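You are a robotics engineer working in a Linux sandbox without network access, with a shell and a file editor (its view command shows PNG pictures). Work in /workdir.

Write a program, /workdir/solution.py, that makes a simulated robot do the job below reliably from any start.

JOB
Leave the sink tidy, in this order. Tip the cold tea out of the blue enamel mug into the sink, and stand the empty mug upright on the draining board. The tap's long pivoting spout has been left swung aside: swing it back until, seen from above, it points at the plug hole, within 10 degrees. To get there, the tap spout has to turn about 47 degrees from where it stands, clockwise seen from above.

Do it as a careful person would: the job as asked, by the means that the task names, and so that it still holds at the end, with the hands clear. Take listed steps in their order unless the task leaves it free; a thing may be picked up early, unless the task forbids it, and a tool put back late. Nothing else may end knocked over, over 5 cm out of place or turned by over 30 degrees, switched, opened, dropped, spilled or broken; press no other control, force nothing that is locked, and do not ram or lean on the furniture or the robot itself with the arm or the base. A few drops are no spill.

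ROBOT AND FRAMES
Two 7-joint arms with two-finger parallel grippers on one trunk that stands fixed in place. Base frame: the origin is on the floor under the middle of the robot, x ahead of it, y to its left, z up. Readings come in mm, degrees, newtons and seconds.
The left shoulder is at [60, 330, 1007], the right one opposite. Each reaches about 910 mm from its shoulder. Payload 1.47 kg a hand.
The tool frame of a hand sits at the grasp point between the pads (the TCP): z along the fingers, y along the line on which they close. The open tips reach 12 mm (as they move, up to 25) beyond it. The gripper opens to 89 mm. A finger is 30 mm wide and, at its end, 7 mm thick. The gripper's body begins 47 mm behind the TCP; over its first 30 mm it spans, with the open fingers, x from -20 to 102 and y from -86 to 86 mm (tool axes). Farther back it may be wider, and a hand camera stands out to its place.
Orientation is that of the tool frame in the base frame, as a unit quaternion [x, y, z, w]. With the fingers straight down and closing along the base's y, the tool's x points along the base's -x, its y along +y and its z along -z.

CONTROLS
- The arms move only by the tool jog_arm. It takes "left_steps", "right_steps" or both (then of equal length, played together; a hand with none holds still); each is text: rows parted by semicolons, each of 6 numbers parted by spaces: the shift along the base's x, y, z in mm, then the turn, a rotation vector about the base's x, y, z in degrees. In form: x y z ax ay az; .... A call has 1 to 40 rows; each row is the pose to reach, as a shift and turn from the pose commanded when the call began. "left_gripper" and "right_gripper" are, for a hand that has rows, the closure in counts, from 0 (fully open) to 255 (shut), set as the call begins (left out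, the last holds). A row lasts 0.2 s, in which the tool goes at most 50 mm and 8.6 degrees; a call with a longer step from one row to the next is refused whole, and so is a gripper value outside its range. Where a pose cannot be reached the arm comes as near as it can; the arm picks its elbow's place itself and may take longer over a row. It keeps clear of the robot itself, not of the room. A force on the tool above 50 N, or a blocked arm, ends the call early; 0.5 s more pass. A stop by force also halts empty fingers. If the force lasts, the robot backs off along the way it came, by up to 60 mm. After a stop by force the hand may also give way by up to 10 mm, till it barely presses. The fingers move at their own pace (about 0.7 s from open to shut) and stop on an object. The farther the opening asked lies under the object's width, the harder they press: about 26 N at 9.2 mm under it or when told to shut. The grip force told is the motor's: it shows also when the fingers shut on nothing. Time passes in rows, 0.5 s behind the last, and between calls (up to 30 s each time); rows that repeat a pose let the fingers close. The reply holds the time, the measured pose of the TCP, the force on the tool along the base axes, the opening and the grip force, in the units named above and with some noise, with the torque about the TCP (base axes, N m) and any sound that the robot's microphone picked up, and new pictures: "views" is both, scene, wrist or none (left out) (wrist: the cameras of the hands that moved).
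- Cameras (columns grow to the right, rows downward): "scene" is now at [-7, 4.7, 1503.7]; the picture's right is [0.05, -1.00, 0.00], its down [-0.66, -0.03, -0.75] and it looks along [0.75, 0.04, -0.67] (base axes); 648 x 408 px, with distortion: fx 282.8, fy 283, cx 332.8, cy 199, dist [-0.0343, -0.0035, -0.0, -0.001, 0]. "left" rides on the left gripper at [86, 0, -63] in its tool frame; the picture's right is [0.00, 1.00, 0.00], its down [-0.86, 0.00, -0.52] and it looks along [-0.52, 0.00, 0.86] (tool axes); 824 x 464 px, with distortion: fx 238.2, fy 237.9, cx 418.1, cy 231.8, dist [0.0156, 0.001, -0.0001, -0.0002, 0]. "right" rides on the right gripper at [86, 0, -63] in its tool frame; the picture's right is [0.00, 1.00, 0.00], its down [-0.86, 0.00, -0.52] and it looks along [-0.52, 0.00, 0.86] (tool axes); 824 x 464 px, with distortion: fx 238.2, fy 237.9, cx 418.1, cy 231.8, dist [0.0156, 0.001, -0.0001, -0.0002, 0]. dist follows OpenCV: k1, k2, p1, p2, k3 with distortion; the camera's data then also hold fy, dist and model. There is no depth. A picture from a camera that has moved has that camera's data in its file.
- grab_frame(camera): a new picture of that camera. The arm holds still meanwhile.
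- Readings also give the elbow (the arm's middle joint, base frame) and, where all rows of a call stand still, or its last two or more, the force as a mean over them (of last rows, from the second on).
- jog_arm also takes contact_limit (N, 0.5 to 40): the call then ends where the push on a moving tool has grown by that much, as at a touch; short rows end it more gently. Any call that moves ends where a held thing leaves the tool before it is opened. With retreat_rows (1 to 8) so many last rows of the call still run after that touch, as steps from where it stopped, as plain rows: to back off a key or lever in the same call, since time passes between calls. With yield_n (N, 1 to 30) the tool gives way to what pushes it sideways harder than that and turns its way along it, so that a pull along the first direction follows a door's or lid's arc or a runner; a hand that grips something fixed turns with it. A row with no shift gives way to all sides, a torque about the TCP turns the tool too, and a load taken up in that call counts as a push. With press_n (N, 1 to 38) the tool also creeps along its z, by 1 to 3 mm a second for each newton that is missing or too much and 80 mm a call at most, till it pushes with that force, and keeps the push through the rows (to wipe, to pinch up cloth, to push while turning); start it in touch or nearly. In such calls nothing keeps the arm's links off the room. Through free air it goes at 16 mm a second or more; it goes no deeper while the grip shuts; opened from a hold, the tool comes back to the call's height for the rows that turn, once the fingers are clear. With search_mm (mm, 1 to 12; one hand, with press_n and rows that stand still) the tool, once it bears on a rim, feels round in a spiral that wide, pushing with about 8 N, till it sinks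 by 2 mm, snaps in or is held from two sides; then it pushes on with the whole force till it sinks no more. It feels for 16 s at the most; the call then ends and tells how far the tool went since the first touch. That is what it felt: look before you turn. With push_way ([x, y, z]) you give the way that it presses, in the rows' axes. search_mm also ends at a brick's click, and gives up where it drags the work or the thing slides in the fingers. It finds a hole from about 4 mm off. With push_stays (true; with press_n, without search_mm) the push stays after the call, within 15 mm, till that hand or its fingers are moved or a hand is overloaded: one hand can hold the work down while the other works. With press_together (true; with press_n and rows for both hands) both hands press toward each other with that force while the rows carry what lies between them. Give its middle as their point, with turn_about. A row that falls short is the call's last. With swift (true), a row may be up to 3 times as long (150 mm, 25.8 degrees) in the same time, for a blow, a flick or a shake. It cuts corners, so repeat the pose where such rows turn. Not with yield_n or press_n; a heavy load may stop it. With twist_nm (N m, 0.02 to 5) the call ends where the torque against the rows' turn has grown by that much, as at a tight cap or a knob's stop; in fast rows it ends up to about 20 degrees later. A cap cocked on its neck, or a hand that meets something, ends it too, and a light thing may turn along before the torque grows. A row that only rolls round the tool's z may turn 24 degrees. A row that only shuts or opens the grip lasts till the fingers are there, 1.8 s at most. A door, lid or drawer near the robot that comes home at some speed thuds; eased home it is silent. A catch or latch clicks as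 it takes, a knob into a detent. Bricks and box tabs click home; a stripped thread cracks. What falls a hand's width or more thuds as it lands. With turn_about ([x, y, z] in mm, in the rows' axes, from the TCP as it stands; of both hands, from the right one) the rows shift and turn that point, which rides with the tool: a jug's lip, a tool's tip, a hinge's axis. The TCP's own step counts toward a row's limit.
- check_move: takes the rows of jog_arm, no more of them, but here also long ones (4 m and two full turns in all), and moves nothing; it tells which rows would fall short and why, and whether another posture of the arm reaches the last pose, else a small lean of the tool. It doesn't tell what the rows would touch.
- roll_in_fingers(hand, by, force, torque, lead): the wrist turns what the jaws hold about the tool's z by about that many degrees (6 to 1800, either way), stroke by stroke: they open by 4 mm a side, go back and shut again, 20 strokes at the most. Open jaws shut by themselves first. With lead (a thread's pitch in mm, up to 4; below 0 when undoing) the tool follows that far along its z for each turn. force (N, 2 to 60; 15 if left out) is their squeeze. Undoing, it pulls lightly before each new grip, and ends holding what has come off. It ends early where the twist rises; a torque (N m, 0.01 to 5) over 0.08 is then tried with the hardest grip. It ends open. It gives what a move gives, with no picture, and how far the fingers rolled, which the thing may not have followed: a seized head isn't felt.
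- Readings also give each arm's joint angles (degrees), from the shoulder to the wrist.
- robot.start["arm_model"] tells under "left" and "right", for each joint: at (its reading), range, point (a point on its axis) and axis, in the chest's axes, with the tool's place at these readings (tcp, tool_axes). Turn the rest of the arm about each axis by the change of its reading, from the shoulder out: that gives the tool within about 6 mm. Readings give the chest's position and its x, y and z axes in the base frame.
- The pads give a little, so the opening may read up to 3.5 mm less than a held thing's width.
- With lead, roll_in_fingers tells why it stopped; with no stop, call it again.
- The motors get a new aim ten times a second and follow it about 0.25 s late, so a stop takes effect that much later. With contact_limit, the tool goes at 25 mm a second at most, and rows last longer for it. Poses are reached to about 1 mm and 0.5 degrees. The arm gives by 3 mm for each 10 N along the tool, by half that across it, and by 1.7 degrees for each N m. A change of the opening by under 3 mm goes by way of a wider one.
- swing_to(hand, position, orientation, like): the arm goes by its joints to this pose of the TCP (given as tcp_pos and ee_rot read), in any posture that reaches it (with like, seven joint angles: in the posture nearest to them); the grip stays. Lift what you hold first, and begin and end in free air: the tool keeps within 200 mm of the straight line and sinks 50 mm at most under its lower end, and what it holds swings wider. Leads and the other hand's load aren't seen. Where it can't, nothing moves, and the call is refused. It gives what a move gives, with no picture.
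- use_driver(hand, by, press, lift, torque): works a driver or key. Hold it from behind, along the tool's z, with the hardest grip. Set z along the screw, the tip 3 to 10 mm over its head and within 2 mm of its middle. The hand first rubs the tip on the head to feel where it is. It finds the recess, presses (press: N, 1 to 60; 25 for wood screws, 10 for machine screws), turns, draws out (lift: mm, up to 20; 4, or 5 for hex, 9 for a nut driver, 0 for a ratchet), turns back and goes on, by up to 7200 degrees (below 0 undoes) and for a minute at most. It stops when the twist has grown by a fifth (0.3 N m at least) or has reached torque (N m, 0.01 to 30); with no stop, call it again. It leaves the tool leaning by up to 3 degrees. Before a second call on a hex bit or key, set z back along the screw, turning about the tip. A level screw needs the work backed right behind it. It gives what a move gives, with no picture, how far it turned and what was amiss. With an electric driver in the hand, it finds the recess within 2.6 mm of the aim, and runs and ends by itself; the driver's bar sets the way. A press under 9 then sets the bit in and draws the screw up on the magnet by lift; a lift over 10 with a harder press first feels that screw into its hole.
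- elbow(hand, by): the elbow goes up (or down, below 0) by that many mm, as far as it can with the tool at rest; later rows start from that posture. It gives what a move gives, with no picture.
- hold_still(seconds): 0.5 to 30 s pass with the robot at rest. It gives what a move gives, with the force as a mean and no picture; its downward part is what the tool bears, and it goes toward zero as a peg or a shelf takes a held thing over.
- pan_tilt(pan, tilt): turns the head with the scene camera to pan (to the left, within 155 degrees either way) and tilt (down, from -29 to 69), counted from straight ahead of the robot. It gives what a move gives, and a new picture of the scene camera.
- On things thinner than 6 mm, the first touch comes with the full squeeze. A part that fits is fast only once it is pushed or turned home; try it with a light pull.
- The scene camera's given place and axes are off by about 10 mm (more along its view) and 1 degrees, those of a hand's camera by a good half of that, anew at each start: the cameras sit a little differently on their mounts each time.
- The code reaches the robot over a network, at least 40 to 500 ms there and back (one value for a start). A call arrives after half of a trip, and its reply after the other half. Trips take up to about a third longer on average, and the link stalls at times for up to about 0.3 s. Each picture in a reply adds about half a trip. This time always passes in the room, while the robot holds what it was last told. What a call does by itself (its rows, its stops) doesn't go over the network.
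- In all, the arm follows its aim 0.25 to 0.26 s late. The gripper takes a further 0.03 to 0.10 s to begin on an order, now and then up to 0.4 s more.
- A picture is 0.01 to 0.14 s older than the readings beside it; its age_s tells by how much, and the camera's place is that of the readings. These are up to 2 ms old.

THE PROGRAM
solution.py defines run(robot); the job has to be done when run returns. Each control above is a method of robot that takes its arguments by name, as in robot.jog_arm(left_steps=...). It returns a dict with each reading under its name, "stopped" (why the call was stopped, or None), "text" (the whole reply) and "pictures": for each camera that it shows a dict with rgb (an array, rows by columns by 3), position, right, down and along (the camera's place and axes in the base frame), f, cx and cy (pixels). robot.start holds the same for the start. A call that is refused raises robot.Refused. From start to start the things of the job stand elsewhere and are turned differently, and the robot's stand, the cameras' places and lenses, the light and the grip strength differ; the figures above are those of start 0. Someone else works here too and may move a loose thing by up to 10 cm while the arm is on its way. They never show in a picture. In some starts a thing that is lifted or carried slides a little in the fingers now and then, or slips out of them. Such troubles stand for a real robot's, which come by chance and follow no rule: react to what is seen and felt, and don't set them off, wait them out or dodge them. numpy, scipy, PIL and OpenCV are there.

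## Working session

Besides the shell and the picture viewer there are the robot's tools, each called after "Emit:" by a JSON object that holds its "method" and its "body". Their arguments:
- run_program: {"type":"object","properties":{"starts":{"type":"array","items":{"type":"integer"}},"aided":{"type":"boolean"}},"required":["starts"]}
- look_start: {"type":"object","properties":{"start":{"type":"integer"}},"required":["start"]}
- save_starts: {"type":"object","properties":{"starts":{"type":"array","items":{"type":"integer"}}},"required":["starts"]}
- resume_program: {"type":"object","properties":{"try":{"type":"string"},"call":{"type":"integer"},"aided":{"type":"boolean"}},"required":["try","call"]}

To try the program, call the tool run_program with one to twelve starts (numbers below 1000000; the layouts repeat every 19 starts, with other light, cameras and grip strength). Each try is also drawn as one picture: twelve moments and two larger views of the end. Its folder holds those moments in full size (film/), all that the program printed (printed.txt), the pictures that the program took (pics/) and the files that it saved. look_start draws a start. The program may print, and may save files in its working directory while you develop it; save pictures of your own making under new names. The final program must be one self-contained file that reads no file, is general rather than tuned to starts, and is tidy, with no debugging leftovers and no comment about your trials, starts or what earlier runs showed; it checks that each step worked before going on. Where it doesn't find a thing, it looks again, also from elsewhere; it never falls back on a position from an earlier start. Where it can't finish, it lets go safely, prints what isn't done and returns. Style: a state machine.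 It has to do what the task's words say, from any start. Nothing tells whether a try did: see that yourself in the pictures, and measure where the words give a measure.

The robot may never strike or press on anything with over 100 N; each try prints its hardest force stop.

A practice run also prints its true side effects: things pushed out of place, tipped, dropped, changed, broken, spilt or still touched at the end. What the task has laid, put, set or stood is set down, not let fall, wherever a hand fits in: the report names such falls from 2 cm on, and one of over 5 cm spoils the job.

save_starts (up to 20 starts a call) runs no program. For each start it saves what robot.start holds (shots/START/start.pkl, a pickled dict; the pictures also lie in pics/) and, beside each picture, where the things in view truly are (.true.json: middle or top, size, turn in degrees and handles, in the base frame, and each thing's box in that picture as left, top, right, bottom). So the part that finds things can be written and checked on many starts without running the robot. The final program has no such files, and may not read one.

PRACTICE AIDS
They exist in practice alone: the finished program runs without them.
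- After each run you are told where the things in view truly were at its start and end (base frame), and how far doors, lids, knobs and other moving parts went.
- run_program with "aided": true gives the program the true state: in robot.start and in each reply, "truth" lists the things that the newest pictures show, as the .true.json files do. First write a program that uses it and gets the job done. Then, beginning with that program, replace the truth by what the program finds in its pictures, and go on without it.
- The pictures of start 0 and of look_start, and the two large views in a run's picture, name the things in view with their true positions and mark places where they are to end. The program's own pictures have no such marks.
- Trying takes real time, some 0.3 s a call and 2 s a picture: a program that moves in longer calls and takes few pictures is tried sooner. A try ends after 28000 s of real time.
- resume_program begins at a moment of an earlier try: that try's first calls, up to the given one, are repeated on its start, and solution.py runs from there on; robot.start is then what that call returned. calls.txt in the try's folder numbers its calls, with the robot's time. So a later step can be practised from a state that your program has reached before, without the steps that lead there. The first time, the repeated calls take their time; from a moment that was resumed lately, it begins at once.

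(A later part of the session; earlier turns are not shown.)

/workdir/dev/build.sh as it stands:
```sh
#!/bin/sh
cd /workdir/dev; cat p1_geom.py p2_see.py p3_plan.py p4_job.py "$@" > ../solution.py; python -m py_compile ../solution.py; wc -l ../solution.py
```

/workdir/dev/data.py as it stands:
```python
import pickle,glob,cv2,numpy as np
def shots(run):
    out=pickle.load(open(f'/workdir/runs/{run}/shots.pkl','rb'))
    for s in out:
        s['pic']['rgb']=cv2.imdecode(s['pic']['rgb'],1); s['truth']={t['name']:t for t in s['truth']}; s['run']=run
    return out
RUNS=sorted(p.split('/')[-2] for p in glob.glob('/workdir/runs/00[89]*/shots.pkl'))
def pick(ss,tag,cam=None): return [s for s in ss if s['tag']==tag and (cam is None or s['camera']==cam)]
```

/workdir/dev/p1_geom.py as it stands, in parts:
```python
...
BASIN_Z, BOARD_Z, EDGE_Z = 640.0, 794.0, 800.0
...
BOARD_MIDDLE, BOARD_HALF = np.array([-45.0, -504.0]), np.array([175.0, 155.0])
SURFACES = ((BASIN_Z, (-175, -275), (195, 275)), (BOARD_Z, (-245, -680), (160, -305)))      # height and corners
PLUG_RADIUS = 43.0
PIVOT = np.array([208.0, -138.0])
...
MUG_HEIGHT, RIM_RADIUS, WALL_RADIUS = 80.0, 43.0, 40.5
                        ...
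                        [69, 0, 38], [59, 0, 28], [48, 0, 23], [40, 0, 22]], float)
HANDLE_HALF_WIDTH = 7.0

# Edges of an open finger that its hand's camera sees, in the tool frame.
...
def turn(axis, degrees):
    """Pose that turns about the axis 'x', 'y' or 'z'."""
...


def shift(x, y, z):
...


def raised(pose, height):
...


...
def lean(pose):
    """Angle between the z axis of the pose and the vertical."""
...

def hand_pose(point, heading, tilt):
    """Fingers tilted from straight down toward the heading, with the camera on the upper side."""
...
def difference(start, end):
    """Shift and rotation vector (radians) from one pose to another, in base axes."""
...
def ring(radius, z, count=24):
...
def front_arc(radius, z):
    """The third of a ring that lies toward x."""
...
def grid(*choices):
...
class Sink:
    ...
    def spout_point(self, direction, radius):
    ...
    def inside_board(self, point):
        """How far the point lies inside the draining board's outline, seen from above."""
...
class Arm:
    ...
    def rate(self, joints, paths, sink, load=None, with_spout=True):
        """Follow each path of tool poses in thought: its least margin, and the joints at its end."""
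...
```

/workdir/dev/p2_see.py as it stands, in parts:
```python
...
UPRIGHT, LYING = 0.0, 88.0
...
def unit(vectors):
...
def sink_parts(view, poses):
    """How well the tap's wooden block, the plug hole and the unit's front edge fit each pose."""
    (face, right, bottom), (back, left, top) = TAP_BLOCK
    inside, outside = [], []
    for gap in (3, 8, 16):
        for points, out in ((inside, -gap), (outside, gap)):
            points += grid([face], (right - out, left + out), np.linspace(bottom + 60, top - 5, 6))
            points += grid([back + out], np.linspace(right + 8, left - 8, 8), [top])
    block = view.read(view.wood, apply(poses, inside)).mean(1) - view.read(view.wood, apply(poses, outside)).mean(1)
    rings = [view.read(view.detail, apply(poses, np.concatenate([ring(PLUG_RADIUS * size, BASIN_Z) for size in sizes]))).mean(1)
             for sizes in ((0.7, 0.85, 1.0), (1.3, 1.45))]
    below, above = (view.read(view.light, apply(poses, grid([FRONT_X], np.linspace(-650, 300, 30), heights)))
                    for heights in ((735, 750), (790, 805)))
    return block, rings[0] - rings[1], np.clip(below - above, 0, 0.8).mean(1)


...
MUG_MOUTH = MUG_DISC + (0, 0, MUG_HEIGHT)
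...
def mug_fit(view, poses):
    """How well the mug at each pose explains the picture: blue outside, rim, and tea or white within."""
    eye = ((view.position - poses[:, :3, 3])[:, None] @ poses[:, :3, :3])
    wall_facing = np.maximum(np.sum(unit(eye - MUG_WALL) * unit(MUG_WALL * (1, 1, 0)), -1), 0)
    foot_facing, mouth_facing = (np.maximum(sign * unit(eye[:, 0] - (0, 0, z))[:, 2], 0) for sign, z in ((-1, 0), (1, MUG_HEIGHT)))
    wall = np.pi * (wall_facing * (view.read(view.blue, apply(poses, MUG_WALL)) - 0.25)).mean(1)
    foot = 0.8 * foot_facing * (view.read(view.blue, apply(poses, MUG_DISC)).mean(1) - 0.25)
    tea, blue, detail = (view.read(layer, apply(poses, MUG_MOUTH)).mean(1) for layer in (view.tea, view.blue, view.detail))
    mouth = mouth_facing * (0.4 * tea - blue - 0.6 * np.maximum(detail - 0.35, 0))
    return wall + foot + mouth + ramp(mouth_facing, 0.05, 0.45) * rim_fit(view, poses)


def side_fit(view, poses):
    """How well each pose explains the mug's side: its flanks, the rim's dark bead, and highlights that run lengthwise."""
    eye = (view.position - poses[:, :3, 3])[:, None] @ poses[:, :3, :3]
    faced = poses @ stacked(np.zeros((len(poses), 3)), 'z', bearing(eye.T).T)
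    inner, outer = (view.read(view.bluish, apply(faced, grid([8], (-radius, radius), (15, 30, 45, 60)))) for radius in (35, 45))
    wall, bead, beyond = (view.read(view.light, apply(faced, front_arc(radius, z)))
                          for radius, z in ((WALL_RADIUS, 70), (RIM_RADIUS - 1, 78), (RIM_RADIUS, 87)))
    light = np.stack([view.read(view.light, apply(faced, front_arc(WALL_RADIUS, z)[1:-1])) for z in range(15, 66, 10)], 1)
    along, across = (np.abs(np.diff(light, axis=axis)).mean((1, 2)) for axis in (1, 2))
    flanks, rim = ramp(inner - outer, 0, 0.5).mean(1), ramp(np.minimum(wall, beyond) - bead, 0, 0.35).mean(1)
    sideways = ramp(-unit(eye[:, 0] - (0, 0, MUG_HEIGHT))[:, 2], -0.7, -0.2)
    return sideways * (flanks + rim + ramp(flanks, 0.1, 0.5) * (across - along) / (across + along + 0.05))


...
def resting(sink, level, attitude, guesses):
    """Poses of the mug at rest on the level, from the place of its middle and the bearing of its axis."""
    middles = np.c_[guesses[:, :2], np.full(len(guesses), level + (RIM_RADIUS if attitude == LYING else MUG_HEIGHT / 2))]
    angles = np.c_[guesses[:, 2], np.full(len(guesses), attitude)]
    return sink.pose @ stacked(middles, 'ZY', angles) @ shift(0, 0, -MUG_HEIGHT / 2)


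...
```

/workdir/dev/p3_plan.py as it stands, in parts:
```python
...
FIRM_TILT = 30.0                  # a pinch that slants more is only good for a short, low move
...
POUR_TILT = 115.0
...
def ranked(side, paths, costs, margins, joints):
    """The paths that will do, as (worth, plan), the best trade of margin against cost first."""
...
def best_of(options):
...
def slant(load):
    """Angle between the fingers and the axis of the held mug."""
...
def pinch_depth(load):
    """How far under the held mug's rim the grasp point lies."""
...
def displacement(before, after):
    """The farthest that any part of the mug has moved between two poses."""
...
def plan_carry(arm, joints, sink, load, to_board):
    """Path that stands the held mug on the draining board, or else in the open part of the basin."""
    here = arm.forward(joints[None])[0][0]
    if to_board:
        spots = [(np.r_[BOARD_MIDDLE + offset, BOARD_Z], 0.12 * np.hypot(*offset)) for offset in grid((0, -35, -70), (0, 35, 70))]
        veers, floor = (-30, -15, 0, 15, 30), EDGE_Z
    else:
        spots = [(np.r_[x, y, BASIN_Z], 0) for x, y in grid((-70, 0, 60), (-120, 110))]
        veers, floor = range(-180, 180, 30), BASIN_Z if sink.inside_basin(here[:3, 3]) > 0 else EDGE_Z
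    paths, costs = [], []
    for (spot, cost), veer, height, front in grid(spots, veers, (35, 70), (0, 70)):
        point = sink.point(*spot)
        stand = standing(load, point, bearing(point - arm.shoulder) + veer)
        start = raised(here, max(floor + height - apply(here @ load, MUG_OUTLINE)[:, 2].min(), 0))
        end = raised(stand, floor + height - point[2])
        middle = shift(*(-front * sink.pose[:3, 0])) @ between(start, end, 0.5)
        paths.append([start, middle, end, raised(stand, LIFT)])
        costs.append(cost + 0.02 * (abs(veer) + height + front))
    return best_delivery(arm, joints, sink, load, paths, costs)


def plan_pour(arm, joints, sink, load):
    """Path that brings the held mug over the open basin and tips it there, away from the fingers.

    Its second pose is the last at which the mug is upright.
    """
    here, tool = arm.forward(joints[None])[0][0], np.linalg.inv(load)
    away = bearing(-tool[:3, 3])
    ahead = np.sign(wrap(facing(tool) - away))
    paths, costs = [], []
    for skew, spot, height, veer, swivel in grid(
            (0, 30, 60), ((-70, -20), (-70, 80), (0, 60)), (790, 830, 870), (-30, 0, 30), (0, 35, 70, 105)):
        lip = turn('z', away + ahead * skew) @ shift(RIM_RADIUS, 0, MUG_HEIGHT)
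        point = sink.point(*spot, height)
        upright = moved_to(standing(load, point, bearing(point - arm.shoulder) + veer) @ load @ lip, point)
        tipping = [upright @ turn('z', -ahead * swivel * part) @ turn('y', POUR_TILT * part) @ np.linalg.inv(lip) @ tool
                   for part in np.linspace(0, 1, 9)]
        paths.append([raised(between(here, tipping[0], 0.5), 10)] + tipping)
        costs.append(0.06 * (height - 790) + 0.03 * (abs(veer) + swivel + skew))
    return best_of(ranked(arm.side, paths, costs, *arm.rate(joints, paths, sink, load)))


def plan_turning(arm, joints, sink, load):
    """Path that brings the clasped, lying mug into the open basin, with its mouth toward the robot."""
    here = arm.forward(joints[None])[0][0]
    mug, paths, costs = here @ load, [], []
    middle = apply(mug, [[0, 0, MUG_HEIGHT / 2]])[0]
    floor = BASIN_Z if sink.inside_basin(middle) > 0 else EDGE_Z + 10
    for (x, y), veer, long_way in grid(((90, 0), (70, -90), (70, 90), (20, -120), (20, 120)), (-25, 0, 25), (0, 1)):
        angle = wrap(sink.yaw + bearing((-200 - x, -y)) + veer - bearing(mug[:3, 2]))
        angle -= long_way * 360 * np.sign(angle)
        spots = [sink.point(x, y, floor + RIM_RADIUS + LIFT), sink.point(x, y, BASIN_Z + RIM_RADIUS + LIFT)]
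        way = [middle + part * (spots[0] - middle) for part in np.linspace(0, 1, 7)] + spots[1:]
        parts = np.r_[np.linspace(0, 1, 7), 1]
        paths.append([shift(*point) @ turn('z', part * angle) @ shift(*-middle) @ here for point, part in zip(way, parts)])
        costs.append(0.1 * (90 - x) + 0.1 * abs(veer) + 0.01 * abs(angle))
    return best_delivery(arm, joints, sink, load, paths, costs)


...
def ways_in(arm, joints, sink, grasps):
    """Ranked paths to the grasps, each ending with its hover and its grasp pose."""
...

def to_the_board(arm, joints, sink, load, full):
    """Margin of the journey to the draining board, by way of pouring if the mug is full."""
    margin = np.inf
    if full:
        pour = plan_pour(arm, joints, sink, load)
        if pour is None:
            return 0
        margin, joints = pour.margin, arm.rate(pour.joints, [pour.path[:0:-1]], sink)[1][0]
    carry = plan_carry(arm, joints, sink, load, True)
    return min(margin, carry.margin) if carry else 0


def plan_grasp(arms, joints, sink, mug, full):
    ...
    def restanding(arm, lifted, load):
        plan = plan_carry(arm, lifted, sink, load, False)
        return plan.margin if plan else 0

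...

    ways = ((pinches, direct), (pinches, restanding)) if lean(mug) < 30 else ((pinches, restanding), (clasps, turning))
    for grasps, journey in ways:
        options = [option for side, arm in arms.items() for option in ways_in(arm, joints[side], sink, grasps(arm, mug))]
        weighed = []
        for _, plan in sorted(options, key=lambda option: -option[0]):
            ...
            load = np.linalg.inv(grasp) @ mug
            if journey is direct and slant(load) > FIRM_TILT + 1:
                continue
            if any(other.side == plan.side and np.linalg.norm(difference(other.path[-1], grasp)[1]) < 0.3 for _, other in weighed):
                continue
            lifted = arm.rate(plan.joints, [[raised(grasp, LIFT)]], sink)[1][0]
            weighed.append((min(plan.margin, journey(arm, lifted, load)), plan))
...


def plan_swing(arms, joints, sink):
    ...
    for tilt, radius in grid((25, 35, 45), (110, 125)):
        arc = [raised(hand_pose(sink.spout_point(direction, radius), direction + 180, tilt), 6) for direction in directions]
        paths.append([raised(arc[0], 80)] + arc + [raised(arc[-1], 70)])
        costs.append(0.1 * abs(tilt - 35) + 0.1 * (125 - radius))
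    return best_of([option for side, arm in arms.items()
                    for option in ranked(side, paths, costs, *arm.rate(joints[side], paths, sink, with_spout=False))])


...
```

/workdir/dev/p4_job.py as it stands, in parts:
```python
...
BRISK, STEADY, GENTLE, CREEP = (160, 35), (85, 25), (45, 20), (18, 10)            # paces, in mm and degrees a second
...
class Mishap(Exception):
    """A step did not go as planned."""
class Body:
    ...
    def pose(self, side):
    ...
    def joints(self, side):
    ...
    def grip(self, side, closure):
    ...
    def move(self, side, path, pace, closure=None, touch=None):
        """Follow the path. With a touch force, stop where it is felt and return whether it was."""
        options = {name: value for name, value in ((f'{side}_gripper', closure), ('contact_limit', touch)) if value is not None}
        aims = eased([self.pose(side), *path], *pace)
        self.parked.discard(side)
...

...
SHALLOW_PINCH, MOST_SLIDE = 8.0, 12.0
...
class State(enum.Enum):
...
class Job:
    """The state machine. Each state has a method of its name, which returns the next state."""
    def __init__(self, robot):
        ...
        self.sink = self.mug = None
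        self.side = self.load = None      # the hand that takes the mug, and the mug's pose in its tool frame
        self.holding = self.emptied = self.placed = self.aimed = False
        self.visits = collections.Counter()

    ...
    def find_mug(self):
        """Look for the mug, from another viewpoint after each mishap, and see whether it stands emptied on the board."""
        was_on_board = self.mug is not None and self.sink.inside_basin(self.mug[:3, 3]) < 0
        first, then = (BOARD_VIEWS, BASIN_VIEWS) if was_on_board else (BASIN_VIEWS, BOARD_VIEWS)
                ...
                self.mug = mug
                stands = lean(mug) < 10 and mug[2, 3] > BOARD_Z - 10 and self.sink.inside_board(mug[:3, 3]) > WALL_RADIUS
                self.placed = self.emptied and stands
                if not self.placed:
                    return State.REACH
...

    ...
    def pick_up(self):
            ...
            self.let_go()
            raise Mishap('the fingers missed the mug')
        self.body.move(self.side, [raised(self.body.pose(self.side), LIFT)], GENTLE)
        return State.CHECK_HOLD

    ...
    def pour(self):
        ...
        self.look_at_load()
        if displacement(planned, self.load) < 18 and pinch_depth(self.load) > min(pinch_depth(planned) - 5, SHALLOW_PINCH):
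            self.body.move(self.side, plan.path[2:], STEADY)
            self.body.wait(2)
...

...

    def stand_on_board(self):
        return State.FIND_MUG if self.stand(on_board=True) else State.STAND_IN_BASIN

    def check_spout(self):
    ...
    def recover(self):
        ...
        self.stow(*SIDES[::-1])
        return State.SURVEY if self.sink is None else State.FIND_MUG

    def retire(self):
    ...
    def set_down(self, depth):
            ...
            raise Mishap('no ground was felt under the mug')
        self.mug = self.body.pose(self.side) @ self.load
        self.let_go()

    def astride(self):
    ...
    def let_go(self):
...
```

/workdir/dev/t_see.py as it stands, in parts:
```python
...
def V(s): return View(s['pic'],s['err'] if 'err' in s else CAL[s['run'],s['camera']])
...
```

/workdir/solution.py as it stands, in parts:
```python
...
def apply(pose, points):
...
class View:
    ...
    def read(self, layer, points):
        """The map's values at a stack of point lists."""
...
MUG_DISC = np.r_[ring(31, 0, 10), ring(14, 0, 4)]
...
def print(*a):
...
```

Emit:
{"method": "run_program", "body": {"starts": [2,4,5,7,8], "aided": true}}

```text
start 2: the program ran to its end; ended at 167 s after 68 calls; force stops 0; side effects: none; picture: runs/030_start2/film.png
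truly, at the start (base frame, mm): enamel mug middle [483.0, 250.0, 680.0], turned 3.0 degrees; steel sink middle [647.0, 25.0, 762.0], turned -90.0 degrees; draining board top [575.0, -305.0, 794.0], turned -90.0 degrees; tap spout middle [745.0, 42.0, 961.0], turned to 40.0 degrees (shut 0.0, open 40.0)
truly, at the end (base frame, mm): enamel mug middle [580.0, -310.0, 834.0], turned -33.0 degrees; steel sink middle [647.0, 25.0, 762.0], turned -90.0 degrees; draining board top [575.0, -305.0, 794.0], turned -90.0 degrees; tap spout middle [745.0, 42.0, 961.0], turned to 40.0 degrees (shut 0.0, open 40.0); tap lever middle [828.0, -11.0, 928.0], turned to -0.0 degrees (shut 0.0, open 80.0)
truly, parts that move: tap spout turns from 0 (shut) to 40 (open) degrees: 40 at the start, 40 to 40 on the way, 40 at the end; tap lever turns from 0 (shut) to 80 (open) degrees: -0 at the start, -0 to -0 on the way, -0 at the end; hand gel pump slides from 0 (shut) to 12 (open) mm: -0 at the start, -0 to -0 on the way, -0 at the end; sink drawer slides from 0 (shut) to 330 (open) mm: 0 at the start, 0 to 0 on the way, 0 at the end; stickered sink door turns from 0 (shut) to 88 (open) degrees: 0 at the start, 0 to 0 on the way, 0 at the end; centre sink door turns from 0 (shut) to 100 (open) degrees: 0 at the start, 0 to 0 on the way, 0 at the end; foam soap pump slides from 0 (shut) to 14 (open) mm: -0 at the start, -0 to -0 on the way, -0 at the end

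start 4: the program ran to its end; ended at 153 s after 69 calls; force stops 0; side effects: none; picture: runs/030_start4/film.png
truly, at the start (base frame, mm): enamel mug middle [480.0, 143.0, 680.0], turned 175.0 degrees; steel sink middle [597.0, -25.0, 762.0], turned -90.0 degrees; draining board top [525.0, -355.0, 794.0], turned -90.0 degrees; tap spout middle [695.0, -8.0, 961.0], turned to 40.0 degrees (shut 0.0, open 40.0)
truly, at the end (base frame, mm): enamel mug middle [479.0, -286.0, 834.0], turned 167.0 degrees; steel sink middle [597.0, -25.0, 762.0], turned -90.0 degrees; draining board top [525.0, -355.0, 794.0], turned -90.0 degrees; tap spout middle [695.0, -8.0, 961.0], turned to 40.0 degrees (shut 0.0, open 40.0); tap lever middle [778.0, -61.0, 928.0], turned to -0.0 degrees (shut 0.0, open 80.0); hand gel pump middle [814.0, -379.0, 1019.0], slid to -0.0 (shut 0.0, open 12.0)
truly, parts that move: tap spout turns from 0 (shut) to 40 (open) degrees: 40 at the start, 40 to 40 on the way, 40 at the end; hand gel pump slides from 0 (shut) to 12 (open) mm: -0 at the start, -0 to -0 on the way, -0 at the end; tap lever turns from 0 (shut) to 80 (open) degrees: -0 at the start, -0 to -0 on the way, -0 at the end; sink drawer slides from 0 (shut) to 330 (open) mm: 0 at the start, 0 to 0 on the way, 0 at the end; stickered sink door turns from 0 (shut) to 88 (open) degrees: 0 at the start, 0 to 0 on the way, 0 at the end; foam soap pump slides from 0 (shut) to 14 (open) mm: -0 at the start, -0 to -0 on the way, -0 at the end

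start 5: the program ran to its end; ended at 240 s after 98 calls; force stops 0; side effects: none; picture: runs/030_start5/film.png
truly, at the start (base frame, mm): enamel mug middle [597.0, -73.0, 680.0], turned -59.0 degrees; steel sink middle [647.0, -25.0, 762.0], turned -90.0 degrees; draining board top [575.0, -355.0, 794.0], turned -90.0 degrees; tap spout middle [745.0, -8.0, 961.0], turned to 40.0 degrees (shut 0.0, open 40.0)
truly, at the end (base frame, mm): enamel mug middle [497.0, -296.0, 834.0], turned -98.0 degrees; steel sink middle [647.0, -25.0, 762.0], turned -90.0 degrees; draining board top [575.0, -355.0, 794.0], turned -90.0 degrees; tap spout middle [745.0, -8.0, 961.0], turned to 40.0 degrees (shut 0.0, open 40.0); hand gel pump middle [864.0, -379.0, 1019.0], slid to -0.0 (shut 0.0, open 12.0); dish soap cap middle [871.0, -313.0, 964.0], turned -102.0 degrees; sink drawer middle [520.0, -371.0, 680.0], slid to 0.0 (shut 0.0, open 330.0)
truly, parts that move: tap spout turns from 0 (shut) to 40 (open) degrees: 40 at the start, 40 to 40 on the way, 40 at the end; tap lever turns from 0 (shut) to 80 (open) degrees: -0 at the start, -0 to -0 on the way, -0 at the end; hand gel pump slides from 0 (shut) to 12 (open) mm: -0 at the start, -0 to -0 on the way, -0 at the end; sink drawer slides from 0 (shut) to 330 (open) mm: 0 at the start, 0 to 0 on the way, 0 at the end; centre sink door turns from 0 (shut) to 100 (open) degrees: 0 at the start, 0 to 0 on the way, 0 at the end; foam soap pump slides from 0 (shut) to 14 (open) mm: -0 at the start, -0 to -0 on the way, -0 at the end
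POUR: stopped in row 12 (right hand): the held thing left the tool; the commanded pose is now the measured one

start 7: the program ran to its end; ended at 152 s after 68 calls; force stops 0; side effects: none; picture: runs/030_start7/film.png
truly, at the start (base frame, mm): enamel mug middle [760.0, 299.0, 680.0], turned 69.0 degrees; steel sink middle [697.0, 25.0, 762.0], turned -90.0 degrees; draining board top [625.0, -305.0, 794.0], turned -90.0 degrees; tap spout middle [795.0, 42.0, 961.0], turned to 40.0 degrees (shut 0.0, open 40.0)
truly, at the end (base frame, mm): enamel mug middle [568.0, -231.0, 834.0], turned 26.0 degrees; steel sink middle [697.0, 25.0, 762.0], turned -90.0 degrees; draining board top [625.0, -305.0, 794.0], turned -90.0 degrees; tap spout middle [795.0, 42.0, 961.0], turned to 40.0 degrees (shut 0.0, open 40.0); tap lever middle [878.0, -11.0, 928.0], turned to -0.0 degrees (shut 0.0, open 80.0)
truly, parts that move: tap spout turns from 0 (shut) to 40 (open) degrees: 40 at the start, 40 to 40 on the way, 40 at the end; tap lever turns from 0 (shut) to 80 (open) degrees: -0 at the start, -0 to -0 on the way, -0 at the end; hand gel pump slides from 0 (shut) to 12 (open) mm: -0 at the start, -0 to -0 on the way, -0 at the end; sink drawer slides from 0 (shut) to 330 (open) mm: 0 at the start, 0 to 0 on the way, 0 at the end; foam soap pump slides from 0 (shut) to 14 (open) mm: -0 at the start, -0 to -0 on the way, -0 at the end

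start 8: the program ran to its end; ended at 172 s after 69 calls; force stops 0; side effects: none; picture: runs/030_start8/film.png
truly, at the start (base frame, mm): enamel mug middle [717.0, 37.0, 680.0], turned -85.0 degrees; steel sink middle [697.0, -25.0, 762.0], turned -90.0 degrees; draining board top [625.0, -355.0, 794.0], turned -90.0 degrees; tap spout middle [795.0, -8.0, 961.0], turned to 40.0 degrees (shut 0.0, open 40.0)
truly, at the end (base frame, mm): enamel mug middle [623.0, -378.0, 834.0], turned -120.0 degrees; steel sink middle [697.0, -25.0, 762.0], turned -90.0 degrees; draining board top [625.0, -355.0, 794.0], turned -90.0 degrees; tap spout middle [795.0, -8.0, 961.0], turned to 40.0 degrees (shut 0.0, open 40.0); tap lever middle [878.0, -61.0, 928.0], turned to -0.0 degrees (shut 0.0, open 80.0)
truly, parts that move: tap spout turns from 0 (shut) to 40 (open) degrees: 40 at the start, 40 to 40 on the way, 40 at the end; tap lever turns from 0 (shut) to 80 (open) degrees: -0 at the start, -0 to -0 on the way, -0 at the end; hand gel pump slides from 0 (shut) to 12 (open) mm: -0 at the start, -0 to -0 on the way, -0 at the end; sink drawer slides from 0 (shut) to 330 (open) mm: 0 at the start, 0 to 0 on the way, 0 at the end; foam soap pump slides from 0 (shut) to 14 (open) mm: -0 at the start, -0 to -0 on the way, -0 at the end
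```

```bash
cd /workdir/runs; for s in 2 4 5 7 8; do echo == $s; awk '/view (basin|board)/{v=$2" "$3" "$4; t=""} /truth/{t=$2" "$3" "$4} /find_mug #/{ if(v!=""){ sub(/local.*handle/,"h"); sub(/cpu.*/,""); sub(/ *find_mug/,""); print v, "|", t, "|", $0; v=""} }' 030_start$s/trace.txt | cut -c1-150; done
```

```text
== 2
basin 0 left | [483.0, 250.0, 680.0] |  #5 [483.1 249.4 680. ] h 4 lean 0 axis 0 [0.95, 0.02, 0.18, 0.07] 
basin 1 right | [483.0, 250.0, 680.0] |  #6 [482.5 255.6 680. ] h 3 lean 0 axis 0 [0.91, 0.12, 0.17, 0.24] 
basin 2 left | [483.0, 250.0, 680.0] |  #7 [482.2 247.8 680. ] h -1 lean 0 axis 0 [0.85, 0.13, 0.17, 0.2] 
board 0 left | [483.0, 250.0, 680.0] |  #8 [482.  246.9 680. ] h -3 lean 0 axis 0 [1.0, 0.11, 0.25, 0.25] 
board 1 right | [483.0, 250.0, 680.0] |  #9 [483.9 259.4 680. ] h 6 lean 0 axis 0 [1.06, 0.38, 0.2, 0.12] 
basin 0 left | [580.0, -310.0, 834.0] |  #18 None [0.41, -0.05, 0.42, 0.63] 
basin 1 right | [580.0, -310.0, 834.0] |  #19 [ 580.2 -302.4  834. ] h -32 lean 0 axis 0 [0.28, -0.04, 1.11, 0.61] 
basin 2 left | [580.0, -310.0, 834.0] |  #20 [ 582.4 -307.9  834. ] h -36 lean 0 axis 0 [0.24, -0.03, 1.38, 0.75] 
board 0 left | [580.0, -310.0, 834.0] |  #21 [ 581.5 -308.7  834. ] h -35 lean 0 axis 0 [0.34, 0.02, 1.23, 0.72] 
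board 1 right | [580.0, -310.0, 834.0] |  #22 [ 580.4 -308.5  834. ] h -37 lean 0 axis 0 [0.22, -0.05, 0.78, 0.29] 
== 4
basin 0 left | [480.0, 143.0, 680.0] |  #5 [481.4 140.7 680. ] h 174 lean 0 axis 0 [0.88, 0.15, 0.09, 0.05] 
basin 1 right | [480.0, 143.0, 680.0] |  #6 [481.2 143.8 680. ] h -178 lean 0 axis 0 [0.89, 0.34, 0.24, 0.28] 
basin 2 left | [480.0, 143.0, 680.0] |  #7 [481.7 142.1 680. ] h 177 lean 0 axis 0 [0.85, 0.22, 0.17, 0.22] 
board 0 left | [480.0, 143.0, 680.0] |  #8 [481.4 143.7 680. ] h 174 lean 0 axis 0 [0.89, 0.16, 0.25, 0.3] 
board 1 right | [480.0, 143.0, 680.0] |  #9 [481.7 145.1 680. ] h 175 lean 0 axis 0 [1.04, 0.41, 0.26, 0.21] 
basin 0 left | [479.0, -286.0, 834.0] |  #18 [ 480.3 -284.   834. ] h 169 lean 0 axis 0 [0.32, -0.08, 1.0, 0.77] 
basin 1 right | [479.0, -286.0, 834.0] |  #19 [ 499.7 -271.2  834. ] h 76 lean 0 axis 0 [0.3, -0.03, 0.81, 0.21] 
basin 2 left | [479.0, -286.0, 834.0] |  #20 [ 481.1 -283.6  834. ] h 168 lean 0 axis 0 [0.19, -0.04, 1.3, 0.66] 
board 0 left | [479.0, -286.0, 834.0] |  #21 [ 480.  -285.9  834. ] h 168 lean 0 axis 0 [0.32, -0.0, 1.15, 0.55] 
board 1 right | [479.0, -286.0, 834.0] |  #22 [ 480.3 -285.3  834. ] h 168 lean 0 axis 0 [0.11, -0.03, 0.84, 0.01] 
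== 5
basin 0 left | [597.0, -73.0, 680.0] |  #5 [593.8 -66.9 680. ] h -63 lean 0 axis 0 [0.83, 0.15, 0.05, 0.02] 
basin 1 right | [597.0, -73.0, 680.0] |  #6 [596.7 -73.8 680. ] h -61 lean 0 axis 0 [0.96, 0.07, 0.19, 0.3] 
basin 2 left | [597.0, -73.0, 680.0] |  #7 [596.8 -70.6 680. ] h -60 lean 0 axis 0 [0.68, 0.38, 0.12, 0.18] 
board 0 left | [597.0, -73.0, 680.0] |  #8 [598.9 -69.7 680. ] h -65 lean 0 axis 0 [0.76, 0.12, 0.17, 0.19] 
board 1 right | [597.0, -73.0, 680.0] |  #9 [597.  -74.1 680. ] h -51 lean 0 axis 0 [0.9, 0.09, 0.17, -0.01] 
basin 0 left | [557.0, 35.0, 680.0] |  #15 [555.7  39.6 680. ] h -84 lean 0 axis 0 [0.71, 0.35, 0.05, 0.02] 
basin 1 right | [557.0, 35.0, 680.0] |  #16 [557.7  35.3 680. ] h -81 lean 0 axis 0 [0.97, -0.02, 0.21, 0.29] 
basin 2 left | [557.0, 35.0, 680.0] |  #17 [557.5  36.5 680. ] h -83 lean 0 axis 0 [0.67, 0.12, 0.12, 0.17] 
board 0 left | [557.0, 35.0, 680.0] |  #18 [559.1  37.3 680. ] h -82 lean 0 axis 0 [0.75, -0.06, 0.16, 0.19] 
board 1 right | [557.0, 35.0, 680.0] |  #19 [554.5  31.1 680. ] h -83 lean 0 axis 0 [0.85, 0.09, 0.2, 0.11] 
basin 0 left | [497.0, -296.0, 834.0] |  #28 [ 484.1 -272.4  834. ] h -143 lean 0 axis 0 [0.32, -0.07, 0.93, 0.76] 
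basin 1 right | [497.0, -296.0, 834.0] |  #29 None [0.29, -0.03, 0.36, 0.14] 
basin 2 left | [497.0, -296.0, 834.0] |  #30 [ 482.9 -274.2  834. ] h -163 lean 0 axis 0 [0.29, -0.08, 1.18, 0.65] 
board 0 left | [497.0, -296.0, 834.0] |  #31 [ 499.9 -255.1  834. ] h 87 lean 0 axis 0 [0.41, -0.1, 1.04, 0.57] 
board 1 right | [497.0, -296.0, 834.0] |  #32 [ 495.6 -297.4  834. ] h -98 lean 0 axis 0 [0.19, -0.04, 0.87, 0.07] 
== 7
basin 0 left | [760.0, 299.0, 680.0] |  #5 [760.3 299.2 680. ] h 75 lean 0 axis 0 [0.88, 0.21, 0.13, 0.01] 
basin 1 right | [760.0, 299.0, 680.0] |  #6 [765.3 300.5 680. ] h 69 lean 0 axis 0 [0.99, 0.35, 0.22, 0.24] 
basin 2 left | [760.0, 299.0, 680.0] |  #7 [759.3 298.5 680. ] h 69 lean 0 axis 0 [1.01, 0.26, 0.18, 0.22] 
board 0 left | [760.0, 299.0, 680.0] |  #8 [757.4 296.8 680. ] h 72 lean 0 axis 0 [0.98, 0.6, 0.16, 0.13] 
board 1 right | [760.0, 299.0, 680.0] |  #9 [768.6 300.6 680. ] h 70 lean 0 axis 0 [1.16, 0.73, 0.23, 0.1] 
basin 0 left | [568.0, -231.0, 834.0] |  #18 [ 571.6 -232.6  834. ] h 22 lean 0 axis 0 [0.39, -0.05, 0.68, 0.82] 
basin 1 right | [568.0, -231.0, 834.0] |  #19 [ 571.5 -228.2  834. ] h 24 lean 0 axis 0 [0.3, -0.06, 0.56, 0.19] 
basin 2 left | [568.0, -231.0, 834.0] |  #20 [ 572.7 -232.5  834. ] h 23 lean 0 axis 0 [0.3, -0.05, 1.35, 0.8] 
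board 0 left | [568.0, -231.0, 834.0] |  #21 [ 571.1 -233.9  834. ] h 24 lean 0 axis 0 [0.42, -0.07, 1.14, 0.69] 
board 1 right | [568.0, -231.0, 834.0] |  #22 [ 572.1 -230.3  834. ] h 26 lean 0 axis 0 [0.19, -0.08, 0.74, -0.01] 
== 8
basin 0 left | [717.0, 37.0, 680.0] |  #5 [716.3  34.5 680. ] h -84 lean 0 axis 0 [0.93, 0.52, 0.09, 0.07] 
basin 1 right | [717.0, 37.0, 680.0] |  #6 [719.3  36.7 680. ] h -87 lean 0 axis 0 [1.0, 0.12, 0.26, 0.28] 
basin 2 left | [717.0, 37.0, 680.0] |  #7 [718.7  33.9 680. ] h -84 lean 0 axis 0 [1.0, 0.15, 0.11, 0.16] 
board 0 left | [717.0, 37.0, 680.0] |  #8 [716.1  32.8 680. ] h -86 lean 0 axis 0 [0.96, 0.1, 0.19, 0.19] 
board 1 right | [717.0, 37.0, 680.0] |  #9 [720.6  35.3 680. ] h -93 lean 0 axis 0 [1.09, 0.37, 0.31, 0.24] 
basin 0 left | [623.0, -378.0, 834.0] |  #18 None [0.34, -0.07, 0.36, 0.56] 
basin 1 right | [623.0, -378.0, 834.0] |  #19 [ 619.6 -375.6  834. ] h -123 lean 0 axis 0 [0.3, -0.06, 1.21, 0.62] 
basin 2 left | [623.0, -378.0, 834.0] |  #20 [ 616.8 -376.9  834. ] h -144 lean 0 axis 0 [0.25, -0.08, 1.16, 0.74] 
board 0 left | [623.0, -378.0, 834.0] |  #21 [ 620.  -380.6  834. ] h -123 lean 0 axis 0 [0.27, -0.05, 1.27, 0.71] 
board 1 right | [623.0, -378.0, 834.0] |  #22 [ 622.7 -378.2  834. ] h -122 lean 0 axis 0 [0.11, -0.03, 0.82, 0.28] 
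```

```bash
cd /workdir/dev; export OMP_NUM_THREADS=1; cat > t_tea.py <<'E'
from t_see import *
import glob
F=[];E=[]
for p in sorted(glob.glob('../runs/01[35]*/shots.pkl')+glob.glob('../runs/024*/shots.pkl')):
    r=p.split('/')[-2]; ss=shots(r); poured=False
    for k,s in enumerate(ss[:-1]):
        if s['tag']=='check_hold':
            v=V(s); L=ss[k+1]['load']; m=s['tool']@L
            val=v.read(v.tea,apply(m[None],np.concatenate([MUG_DISC+(0,0,h) for h in (5,15,25)]))).mean()
            (E if poured else F).append((round(float(val),3),r,k))
        if s['tag']=='pour': poured=True
print(len(F),sorted(F)[:4]); print(len(E),sorted(E)[-4:])
E
python t_tea.py; ./build.sh; python -m pyflakes ../solution.py; python - <<'E'
import re,ast
s=open('/workdir/solution.py').read()
names=set(re.findall(r'\b[A-Z][A-Z_]{2,}\b',s))|{n.name for n in ast.walk(ast.parse(s)) if isinstance(n,ast.FunctionDef)}
print([n for n in names if len(re.findall(r'\b'+n+r'\b',s))==1])
print([ (i+1,len(l)) for i,l in enumerate(s.split('\n')) if len(l)>125])
E
```

```text
39 [(0.114, '024_start135', 9), (0.116, '013_start116', 10), (0.144, '015_start124', 10), (0.155, '024_start131', 14)]
39 [(0.0, '024_start139', 11), (0.0, '024_start140', 11), (0.0, '024_start141', 11), (0.0, '024_start142', 11)]
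1181 ../solution.py
['BORDER_CONSTANT', 'retire', 'stand_in_basin', 'HANDLE_HALF_WIDTH', 'turn_round', 'check_spout', 'recover', 'INTER_LINEAR', 'pick_up', 'XYZ', 'survey', 'check_hold', 'swing_spout', 'put_back', 'stand_on_board']
[(368, 128), (439, 131), (451, 128), (636, 130), (762, 131), (849, 128)]
python3.13: No module named pyflakes
```

```bash
cd /workdir/dev; export OMP_NUM_THREADS=1; python - <<'E'
def sub(f,*pairs):
    s=open(f).read()
    for a,b in pairs:
        assert s.count(a)==1,(f,a,s.count(a)); s=s.replace(a,b)
    open(f,'w').write(s.rstrip('\n')+'\n'+('' if f=='p4_job.py' else '\n\n'))
sub('p1_geom.py',("HANDLE_HALF_WIDTH = 7.0\n",""),
 ("SURFACES = ((BASIN_Z, (-175, -275), (195, 275)), (BOARD_Z, (-245, -680), (160, -305)))      # height and corners\n",
  "SURFACES = ((BASIN_Z, (-175, -275), (195, 275)), (BOARD_Z, (-245, -680), (160, -305)))    # height and corners\n"))
sub('p2_see.py',
 ("""    rings = [view.read(view.detail, apply(poses, np.concatenate([ring(PLUG_RADIUS * size, BASIN_Z) for size in sizes]))).mean(1)
             for sizes in ((0.7, 0.85, 1.0), (1.3, 1.45))]
""","""    rings = [np.concatenate([ring(PLUG_RADIUS * size, BASIN_Z) for size in sizes])
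             for sizes in ((0.7, 0.85, 1.0), (1.3, 1.45))]
    plug, floor = (view.read(view.detail, apply(poses, points)).mean(1) for points in rings)
"""),("return block, rings[0] - rings[1],","return block, plug - floor,"),
 ("""    foot_facing, mouth_facing = (np.maximum(sign * unit(eye[:, 0] - (0, 0, z))[:, 2], 0) for sign, z in ((-1, 0), (1, MUG_HEIGHT)))
""","""    foot_facing = np.maximum(-unit(eye[:, 0])[:, 2], 0)
    mouth_facing = np.maximum(unit(eye[:, 0] - (0, 0, MUG_HEIGHT))[:, 2], 0)
"""),
 ("""    tea, blue, detail = (view.read(layer, apply(poses, MUG_MOUTH)).mean(1) for layer in (view.tea, view.blue, view.detail))
""","""    opening = apply(poses, MUG_MOUTH)
    tea, blue, detail = (view.read(layer, opening).mean(1) for layer in (view.tea, view.blue, view.detail))
"""),
 ("""    \"\"\"How well each pose explains the mug's side: its flanks, the rim's dark bead, and highlights that run lengthwise.\"\"\"
""","""    \"\"\"How well each pose explains the mug's side: its flanks, the rim's dark bead and lengthwise highlights.\"\"\"
"""),
 ("""    inner, outer = (view.read(view.bluish, apply(faced, grid([8], (-radius, radius), (15, 30, 45, 60)))) for radius in (35, 45))
""","""    inner, outer = (view.read(view.bluish, apply(faced, grid([8], (-radius, radius), (15, 30, 45, 60))))
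                    for radius in (35, 45))
"""),
 ("""    light = np.stack([view.read(view.light, apply(faced, front_arc(WALL_RADIUS, z)[1:-1])) for z in range(15, 66, 10)], 1)
""","""    hoops = [front_arc(WALL_RADIUS, z)[1:-1] for z in range(15, 66, 10)]
    light = np.stack([view.read(view.light, apply(faced, hoop)) for hoop in hoops], 1)
"""),
 ("""    middles = np.c_[guesses[:, :2], np.full(len(guesses), level + (RIM_RADIUS if attitude == LYING else MUG_HEIGHT / 2))]
""","""    height = RIM_RADIUS if attitude == LYING else MUG_HEIGHT / 2
    middles = np.c_[guesses[:, :2], np.full(len(guesses), level + height)]
"""))
sub('p3_plan.py',
 ("""        spots = [(np.r_[BOARD_MIDDLE + offset, BOARD_Z], 0.12 * np.hypot(*offset)) for offset in grid((0, -35, -70), (0, 35, 70))]
""","""        offsets = grid((0, -35, -70), (0, 35, 70))
        spots = [(np.r_[BOARD_MIDDLE + offset, BOARD_Z], 0.12 * np.hypot(*offset)) for offset in offsets]
"""),
 ("""        tipping = [upright @ turn('z', -ahead * swivel * part) @ turn('y', POUR_TILT * part) @ np.linalg.inv(lip) @ tool
                   for part in np.linspace(0, 1, 9)]
""","""        hold = np.linalg.inv(lip) @ tool
        tipping = [upright @ turn('z', -ahead * swivel * part) @ turn('y', POUR_TILT * part) @ hold
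                   for part in np.linspace(0, 1, 9)]
"""),
 ("""        paths.append([shift(*point) @ turn('z', part * angle) @ shift(*-middle) @ here for point, part in zip(way, parts)])
""","""        paths.append([shift(*point) @ turn('z', part * angle) @ shift(*-middle) @ here
                      for point, part in zip(way, parts)])
"""),
 ("""    ways = ((pinches, direct), (pinches, restanding)) if lean(mug) < 30 else ((pinches, restanding), (clasps, turning))
    for grasps, journey in ways:
        options = [option for side, arm in arms.items() for option in ways_in(arm, joints[side], sink, grasps(arm, mug))]
""","""    ways = (pinches, direct), (pinches, restanding), (clasps, turning)
    for grasps, journey in ways[:2] if lean(mug) < 30 else ways[1:]:
        options = [option for side, arm in arms.items()
                   for option in ways_in(arm, joints[side], sink, grasps(arm, mug))]
"""),
 ("""            if journey is direct and slant(load) > FIRM_TILT + 1:
                continue
            if any(other.side == plan.side and np.linalg.norm(difference(other.path[-1], grasp)[1]) < 0.3 for _, other in weighed):
                continue
""","""            if (journey is direct and slant(load) > FIRM_TILT + 1) or any(alike(plan, other) for _, other in weighed):
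                continue
"""),
 ("""def to_the_board(""","""def alike(plan, other):
    return plan.side == other.side and np.linalg.norm(difference(plan.path[-1], other.path[-1])[1]) < 0.3


def to_the_board("""),
 ("""        arc = [raised(hand_pose(sink.spout_point(direction, radius), direction + 180, tilt), 6) for direction in directions]
""","""        arc = [raised(hand_pose(sink.spout_point(direction, radius), direction + 180, tilt), 6)
               for direction in directions]
"""),
 ("""    return best_of([option for side, arm in arms.items()
                    for option in ranked(side, paths, costs, *arm.rate(joints[side], paths, sink, with_spout=False))])
""","""    return best_of([option for side, arm in arms.items()
                    for option in ranked(side, paths, costs, *arm.rate(joints[side], paths, sink, with_spout=False))])
"""))
sub('p4_job.py',
 ("""        options = {name: value for name, value in ((f'{side}_gripper', closure), ('contact_limit', touch)) if value is not None}
""","""        options = {f'{side}_gripper': closure, 'contact_limit': touch}
        options = {name: value for name, value in options.items() if value is not None}
"""),
 ("""        self.holding = self.emptied = self.placed = self.aimed = False
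""","""        self.holding = self.settled = False      # the mug is in the fingers; it was last set down, not lost
        self.emptied = self.placed = self.aimed = False
"""),
 ("""        self.side = self.load = None      # the hand""","""        self.side = self.load = None             # the hand"""),
 ("""        \"\"\"Look for the mug, from another viewpoint after each mishap, and see whether it stands emptied on the board.\"\"\"
""","""        \"\"\"Look for the mug, from another viewpoint after each mishap, and see whether it stands where it should.\"\"\"
"""),
 ("""                stands = lean(mug) < 10 and mug[2, 3] > BOARD_Z - 10 and self.sink.inside_board(mug[:3, 3]) > WALL_RADIUS
                self.placed = self.emptied and stands
""","""                on_board = mug[2, 3] > BOARD_Z - 10 and self.sink.inside_board(mug[:3, 3]) > WALL_RADIUS
                self.placed = self.emptied and self.settled and on_board and lean(mug) < 10
"""),
 ("""            raise Mishap('the fingers missed the mug')
""","""            raise Mishap('the fingers missed the mug')
        self.settled = False
"""),
 ("""        self.mug = self.body.pose(self.side) @ self.load
        self.let_go()
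""","""        self.mug, self.settled = self.body.pose(self.side) @ self.load, True
        self.let_go()
"""),
 ("""        if displacement(planned, self.load) < 18 and pinch_depth(self.load) > min(pinch_depth(planned) - 5, SHALLOW_PINCH):
""","""        deep_enough = pinch_depth(self.load) > min(pinch_depth(planned) - 5, SHALLOW_PINCH)
        if deep_enough and displacement(planned, self.load) < 18:
"""),
 ("""        return State.SURVEY if self.sink is None else State.FIND_MUG
""","""        return State.SURVEY if self.sink is None or self.sink.spout_bearing is None else State.FIND_MUG
"""),
 ("""    def stand_on_board(self):
""","""    def stand_on_board(self):
        \"\"\"Stand the empty mug on the draining board; a grip that doesn't reach there is changed in the basin.\"\"\"
"""))
E
./build.sh; awk 'length>120{print FILENAME":"FNR": "length}' p1_geom.py p2_see.py p3_plan.py p4_job.py
cat > boarddrop.py <<'E'


# ---- development only: let the mug fall the last bit onto the board once
_sd = Job.set_down; _fell = []
def _set_down(self, depth):
    if _state == 'stand_on_board' and not _fell:
        _fell.append(1); print('       FALL'); self.body.grip(self.side, 120)
        self.body.move(self.side, [self.body.pose(self.side) @ shift(0, 0, -50)], GENTLE); self.body.grip(self.side, 255)
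        raise Mishap('injected fall')
    _sd(self, depth)
Job.set_down = _set_down
E
./build.sh tracing.py boarddrop.py
```

```text
1198 ../solution.py
p3_plan.py:57: 121
p4_job.py:93: 124
1266 ../solution.py
```

Emit:
{"method": "run_program", "body": {"starts": [0,7,8,18], "aided": true}}

```text
start 0: the program ran to its end; ended at 207 s after 83 calls; force stops 0; side effects: none; picture: runs/031_start0/film.png
truly, at the start (base frame, mm): enamel mug middle [737.0, 24.0, 680.0], turned -168.0 degrees; steel sink middle [647.0, 25.0, 762.0], turned -90.0 degrees; draining board top [575.0, -305.0, 794.0], turned -90.0 degrees; tap spout middle [745.0, 42.0, 961.0], turned to 40.0 degrees (shut 0.0, open 40.0)
truly, at the end (base frame, mm): enamel mug middle [565.0, -302.0, 834.0], turned 157.0 degrees; steel sink middle [647.0, 25.0, 762.0], turned -90.0 degrees; draining board top [575.0, -305.0, 794.0], turned -90.0 degrees; tap spout middle [756.0, 106.0, 961.0], turned to -5.0 degrees (shut 0.0, open 40.0)
truly, parts that move: tap spout turns from 0 (shut) to 40 (open) degrees: 40 at the start, -5 to 40.9 on the way, -5 at the end; tap lever turns from 0 (shut) to 80 (open) degrees: -0 at the start, -0 to -0 on the way, -0 at the end; sink drawer slides from 0 (shut) to 330 (open) mm: 0 at the start, 0 to 0 on the way, 0 at the end; hand gel pump slides from 0 (shut) to 12 (open) mm: -0 at the start, -0 to -0 on the way, -0 at the end; foam soap pump slides from 0 (shut) to 14 (open) mm: -0 at the start, -0 to -0 on the way, -0 at the end
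       FALL
STAND_ON_BOARD: injected fall
The mug is not as it was seen before.
The sink is tidy.

start 7: the program ran to its end; ended at 168 s after 78 calls; force stops 0; side effects: none; picture: runs/031_start7/film.png
truly, at the start (base frame, mm): enamel mug middle [760.0, 299.0, 680.0], turned 69.0 degrees; steel sink middle [697.0, 25.0, 762.0], turned -90.0 degrees; draining board top [625.0, -305.0, 794.0], turned -90.0 degrees; tap spout middle [795.0, 42.0, 961.0], turned to 40.0 degrees (shut 0.0, open 40.0)
truly, at the end (base frame, mm): enamel mug middle [631.0, -306.0, 834.0], turned -4.0 degrees; steel sink middle [697.0, 25.0, 762.0], turned -90.0 degrees; draining board top [625.0, -305.0, 794.0], turned -90.0 degrees; tap spout middle [805.0, 105.0, 961.0], turned to -3.8 degrees (shut 0.0, open 40.0)
truly, parts that move: tap spout turns from 0 (shut) to 40 (open) degrees: 40 at the start, -3.8 to 40 on the way, -3.8 at the end; tap lever turns from 0 (shut) to 80 (open) degrees: -0 at the start, -0 to -0 on the way, -0 at the end; sink drawer slides from 0 (shut) to 330 (open) mm: 0 at the start, 0 to 0 on the way, 0 at the end; hand gel pump slides from 0 (shut) to 12 (open) mm: -0 at the start, -0 to -0 on the way, -0 at the end; foam soap pump slides from 0 (shut) to 14 (open) mm: -0 at the start, -0 to -0 on the way, -0 at the end
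       FALL
STAND_ON_BOARD: injected fall
The sink is tidy.

start 8: the program ran to its end; ended at 199 s after 79 calls; force stops 0; side effects: none; picture: runs/031_start8/film.png
truly, at the start (base frame, mm): enamel mug middle [717.0, 37.0, 680.0], turned -85.0 degrees; steel sink middle [697.0, -25.0, 762.0], turned -90.0 degrees; draining board top [625.0, -355.0, 794.0], turned -90.0 degrees; tap spout middle [795.0, -8.0, 961.0], turned to 40.0 degrees (shut 0.0, open 40.0)
truly, at the end (base frame, mm): enamel mug middle [614.0, -372.0, 834.0], turned -134.0 degrees; steel sink middle [697.0, -25.0, 762.0], turned -90.0 degrees; draining board top [625.0, -355.0, 794.0], turned -90.0 degrees; tap spout middle [805.0, 55.0, 961.0], turned to -3.7 degrees (shut 0.0, open 40.0)
truly, parts that move: tap spout turns from 0 (shut) to 40 (open) degrees: 40 at the start, -3.7 to 40.1 on the way, -3.7 at the end; tap lever turns from 0 (shut) to 80 (open) degrees: -0 at the start, -0 to -0 on the way, -0 at the end; sink drawer slides from 0 (shut) to 330 (open) mm: 0 at the start, 0 to 0 on the way, 0 at the end; hand gel pump slides from 0 (shut) to 12 (open) mm: -0 at the start, -0 to -0 on the way, -0 at the end; foam soap pump slides from 0 (shut) to 14 (open) mm: -0 at the start, -0 to -0 on the way, -0 at the end
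       FALL
STAND_ON_BOARD: injected fall
The sink is tidy.

start 18: the program ran to its end; ended at 222 s after 105 calls; force stops 0; side effects: none; picture: runs/031_start18/film.png
truly, at the start (base frame, mm): enamel mug middle [699.0, 184.0, 680.0], turned -4.0 degrees; steel sink middle [647.0, -25.0, 762.0], turned -90.0 degrees; draining board top [575.0, -355.0, 794.0], turned -90.0 degrees; tap spout middle [745.0, -8.0, 961.0], turned to 40.0 degrees (shut 0.0, open 40.0)
truly, at the end (base frame, mm): enamel mug middle [587.0, -365.0, 834.0], turned -27.0 degrees; steel sink middle [647.0, -25.0, 762.0], turned -90.0 degrees; draining board top [575.0, -355.0, 794.0], turned -90.0 degrees; tap spout middle [756.0, 56.0, 961.0], turned to -4.9 degrees (shut 0.0, open 40.0)
truly, parts that move: tap spout turns from 0 (shut) to 40 (open) degrees: 40 at the start, -4.9 to 40.5 on the way, -4.9 at the end; tap lever turns from 0 (shut) to 80 (open) degrees: -0 at the start, -0 to -0 on the way, -0 at the end; sink drawer slides from 0 (shut) to 330 (open) mm: 0 at the start, 0 to 0 on the way, 0 at the end; stickered sink door turns from 0 (shut) to 88 (open) degrees: 0 at the start, 0 to 0 on the way, 0 at the end; hand gel pump slides from 0 (shut) to 12 (open) mm: -0 at the start, -0 to -0 on the way, -0 at the end; foam soap pump slides from 0 (shut) to 14 (open) mm: -0 at the start, -0 to -0 on the way, -0 at the end
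The mug needs a new grip.
       FALL
STAND_ON_BOARD: injected fall
The sink is tidy.
```

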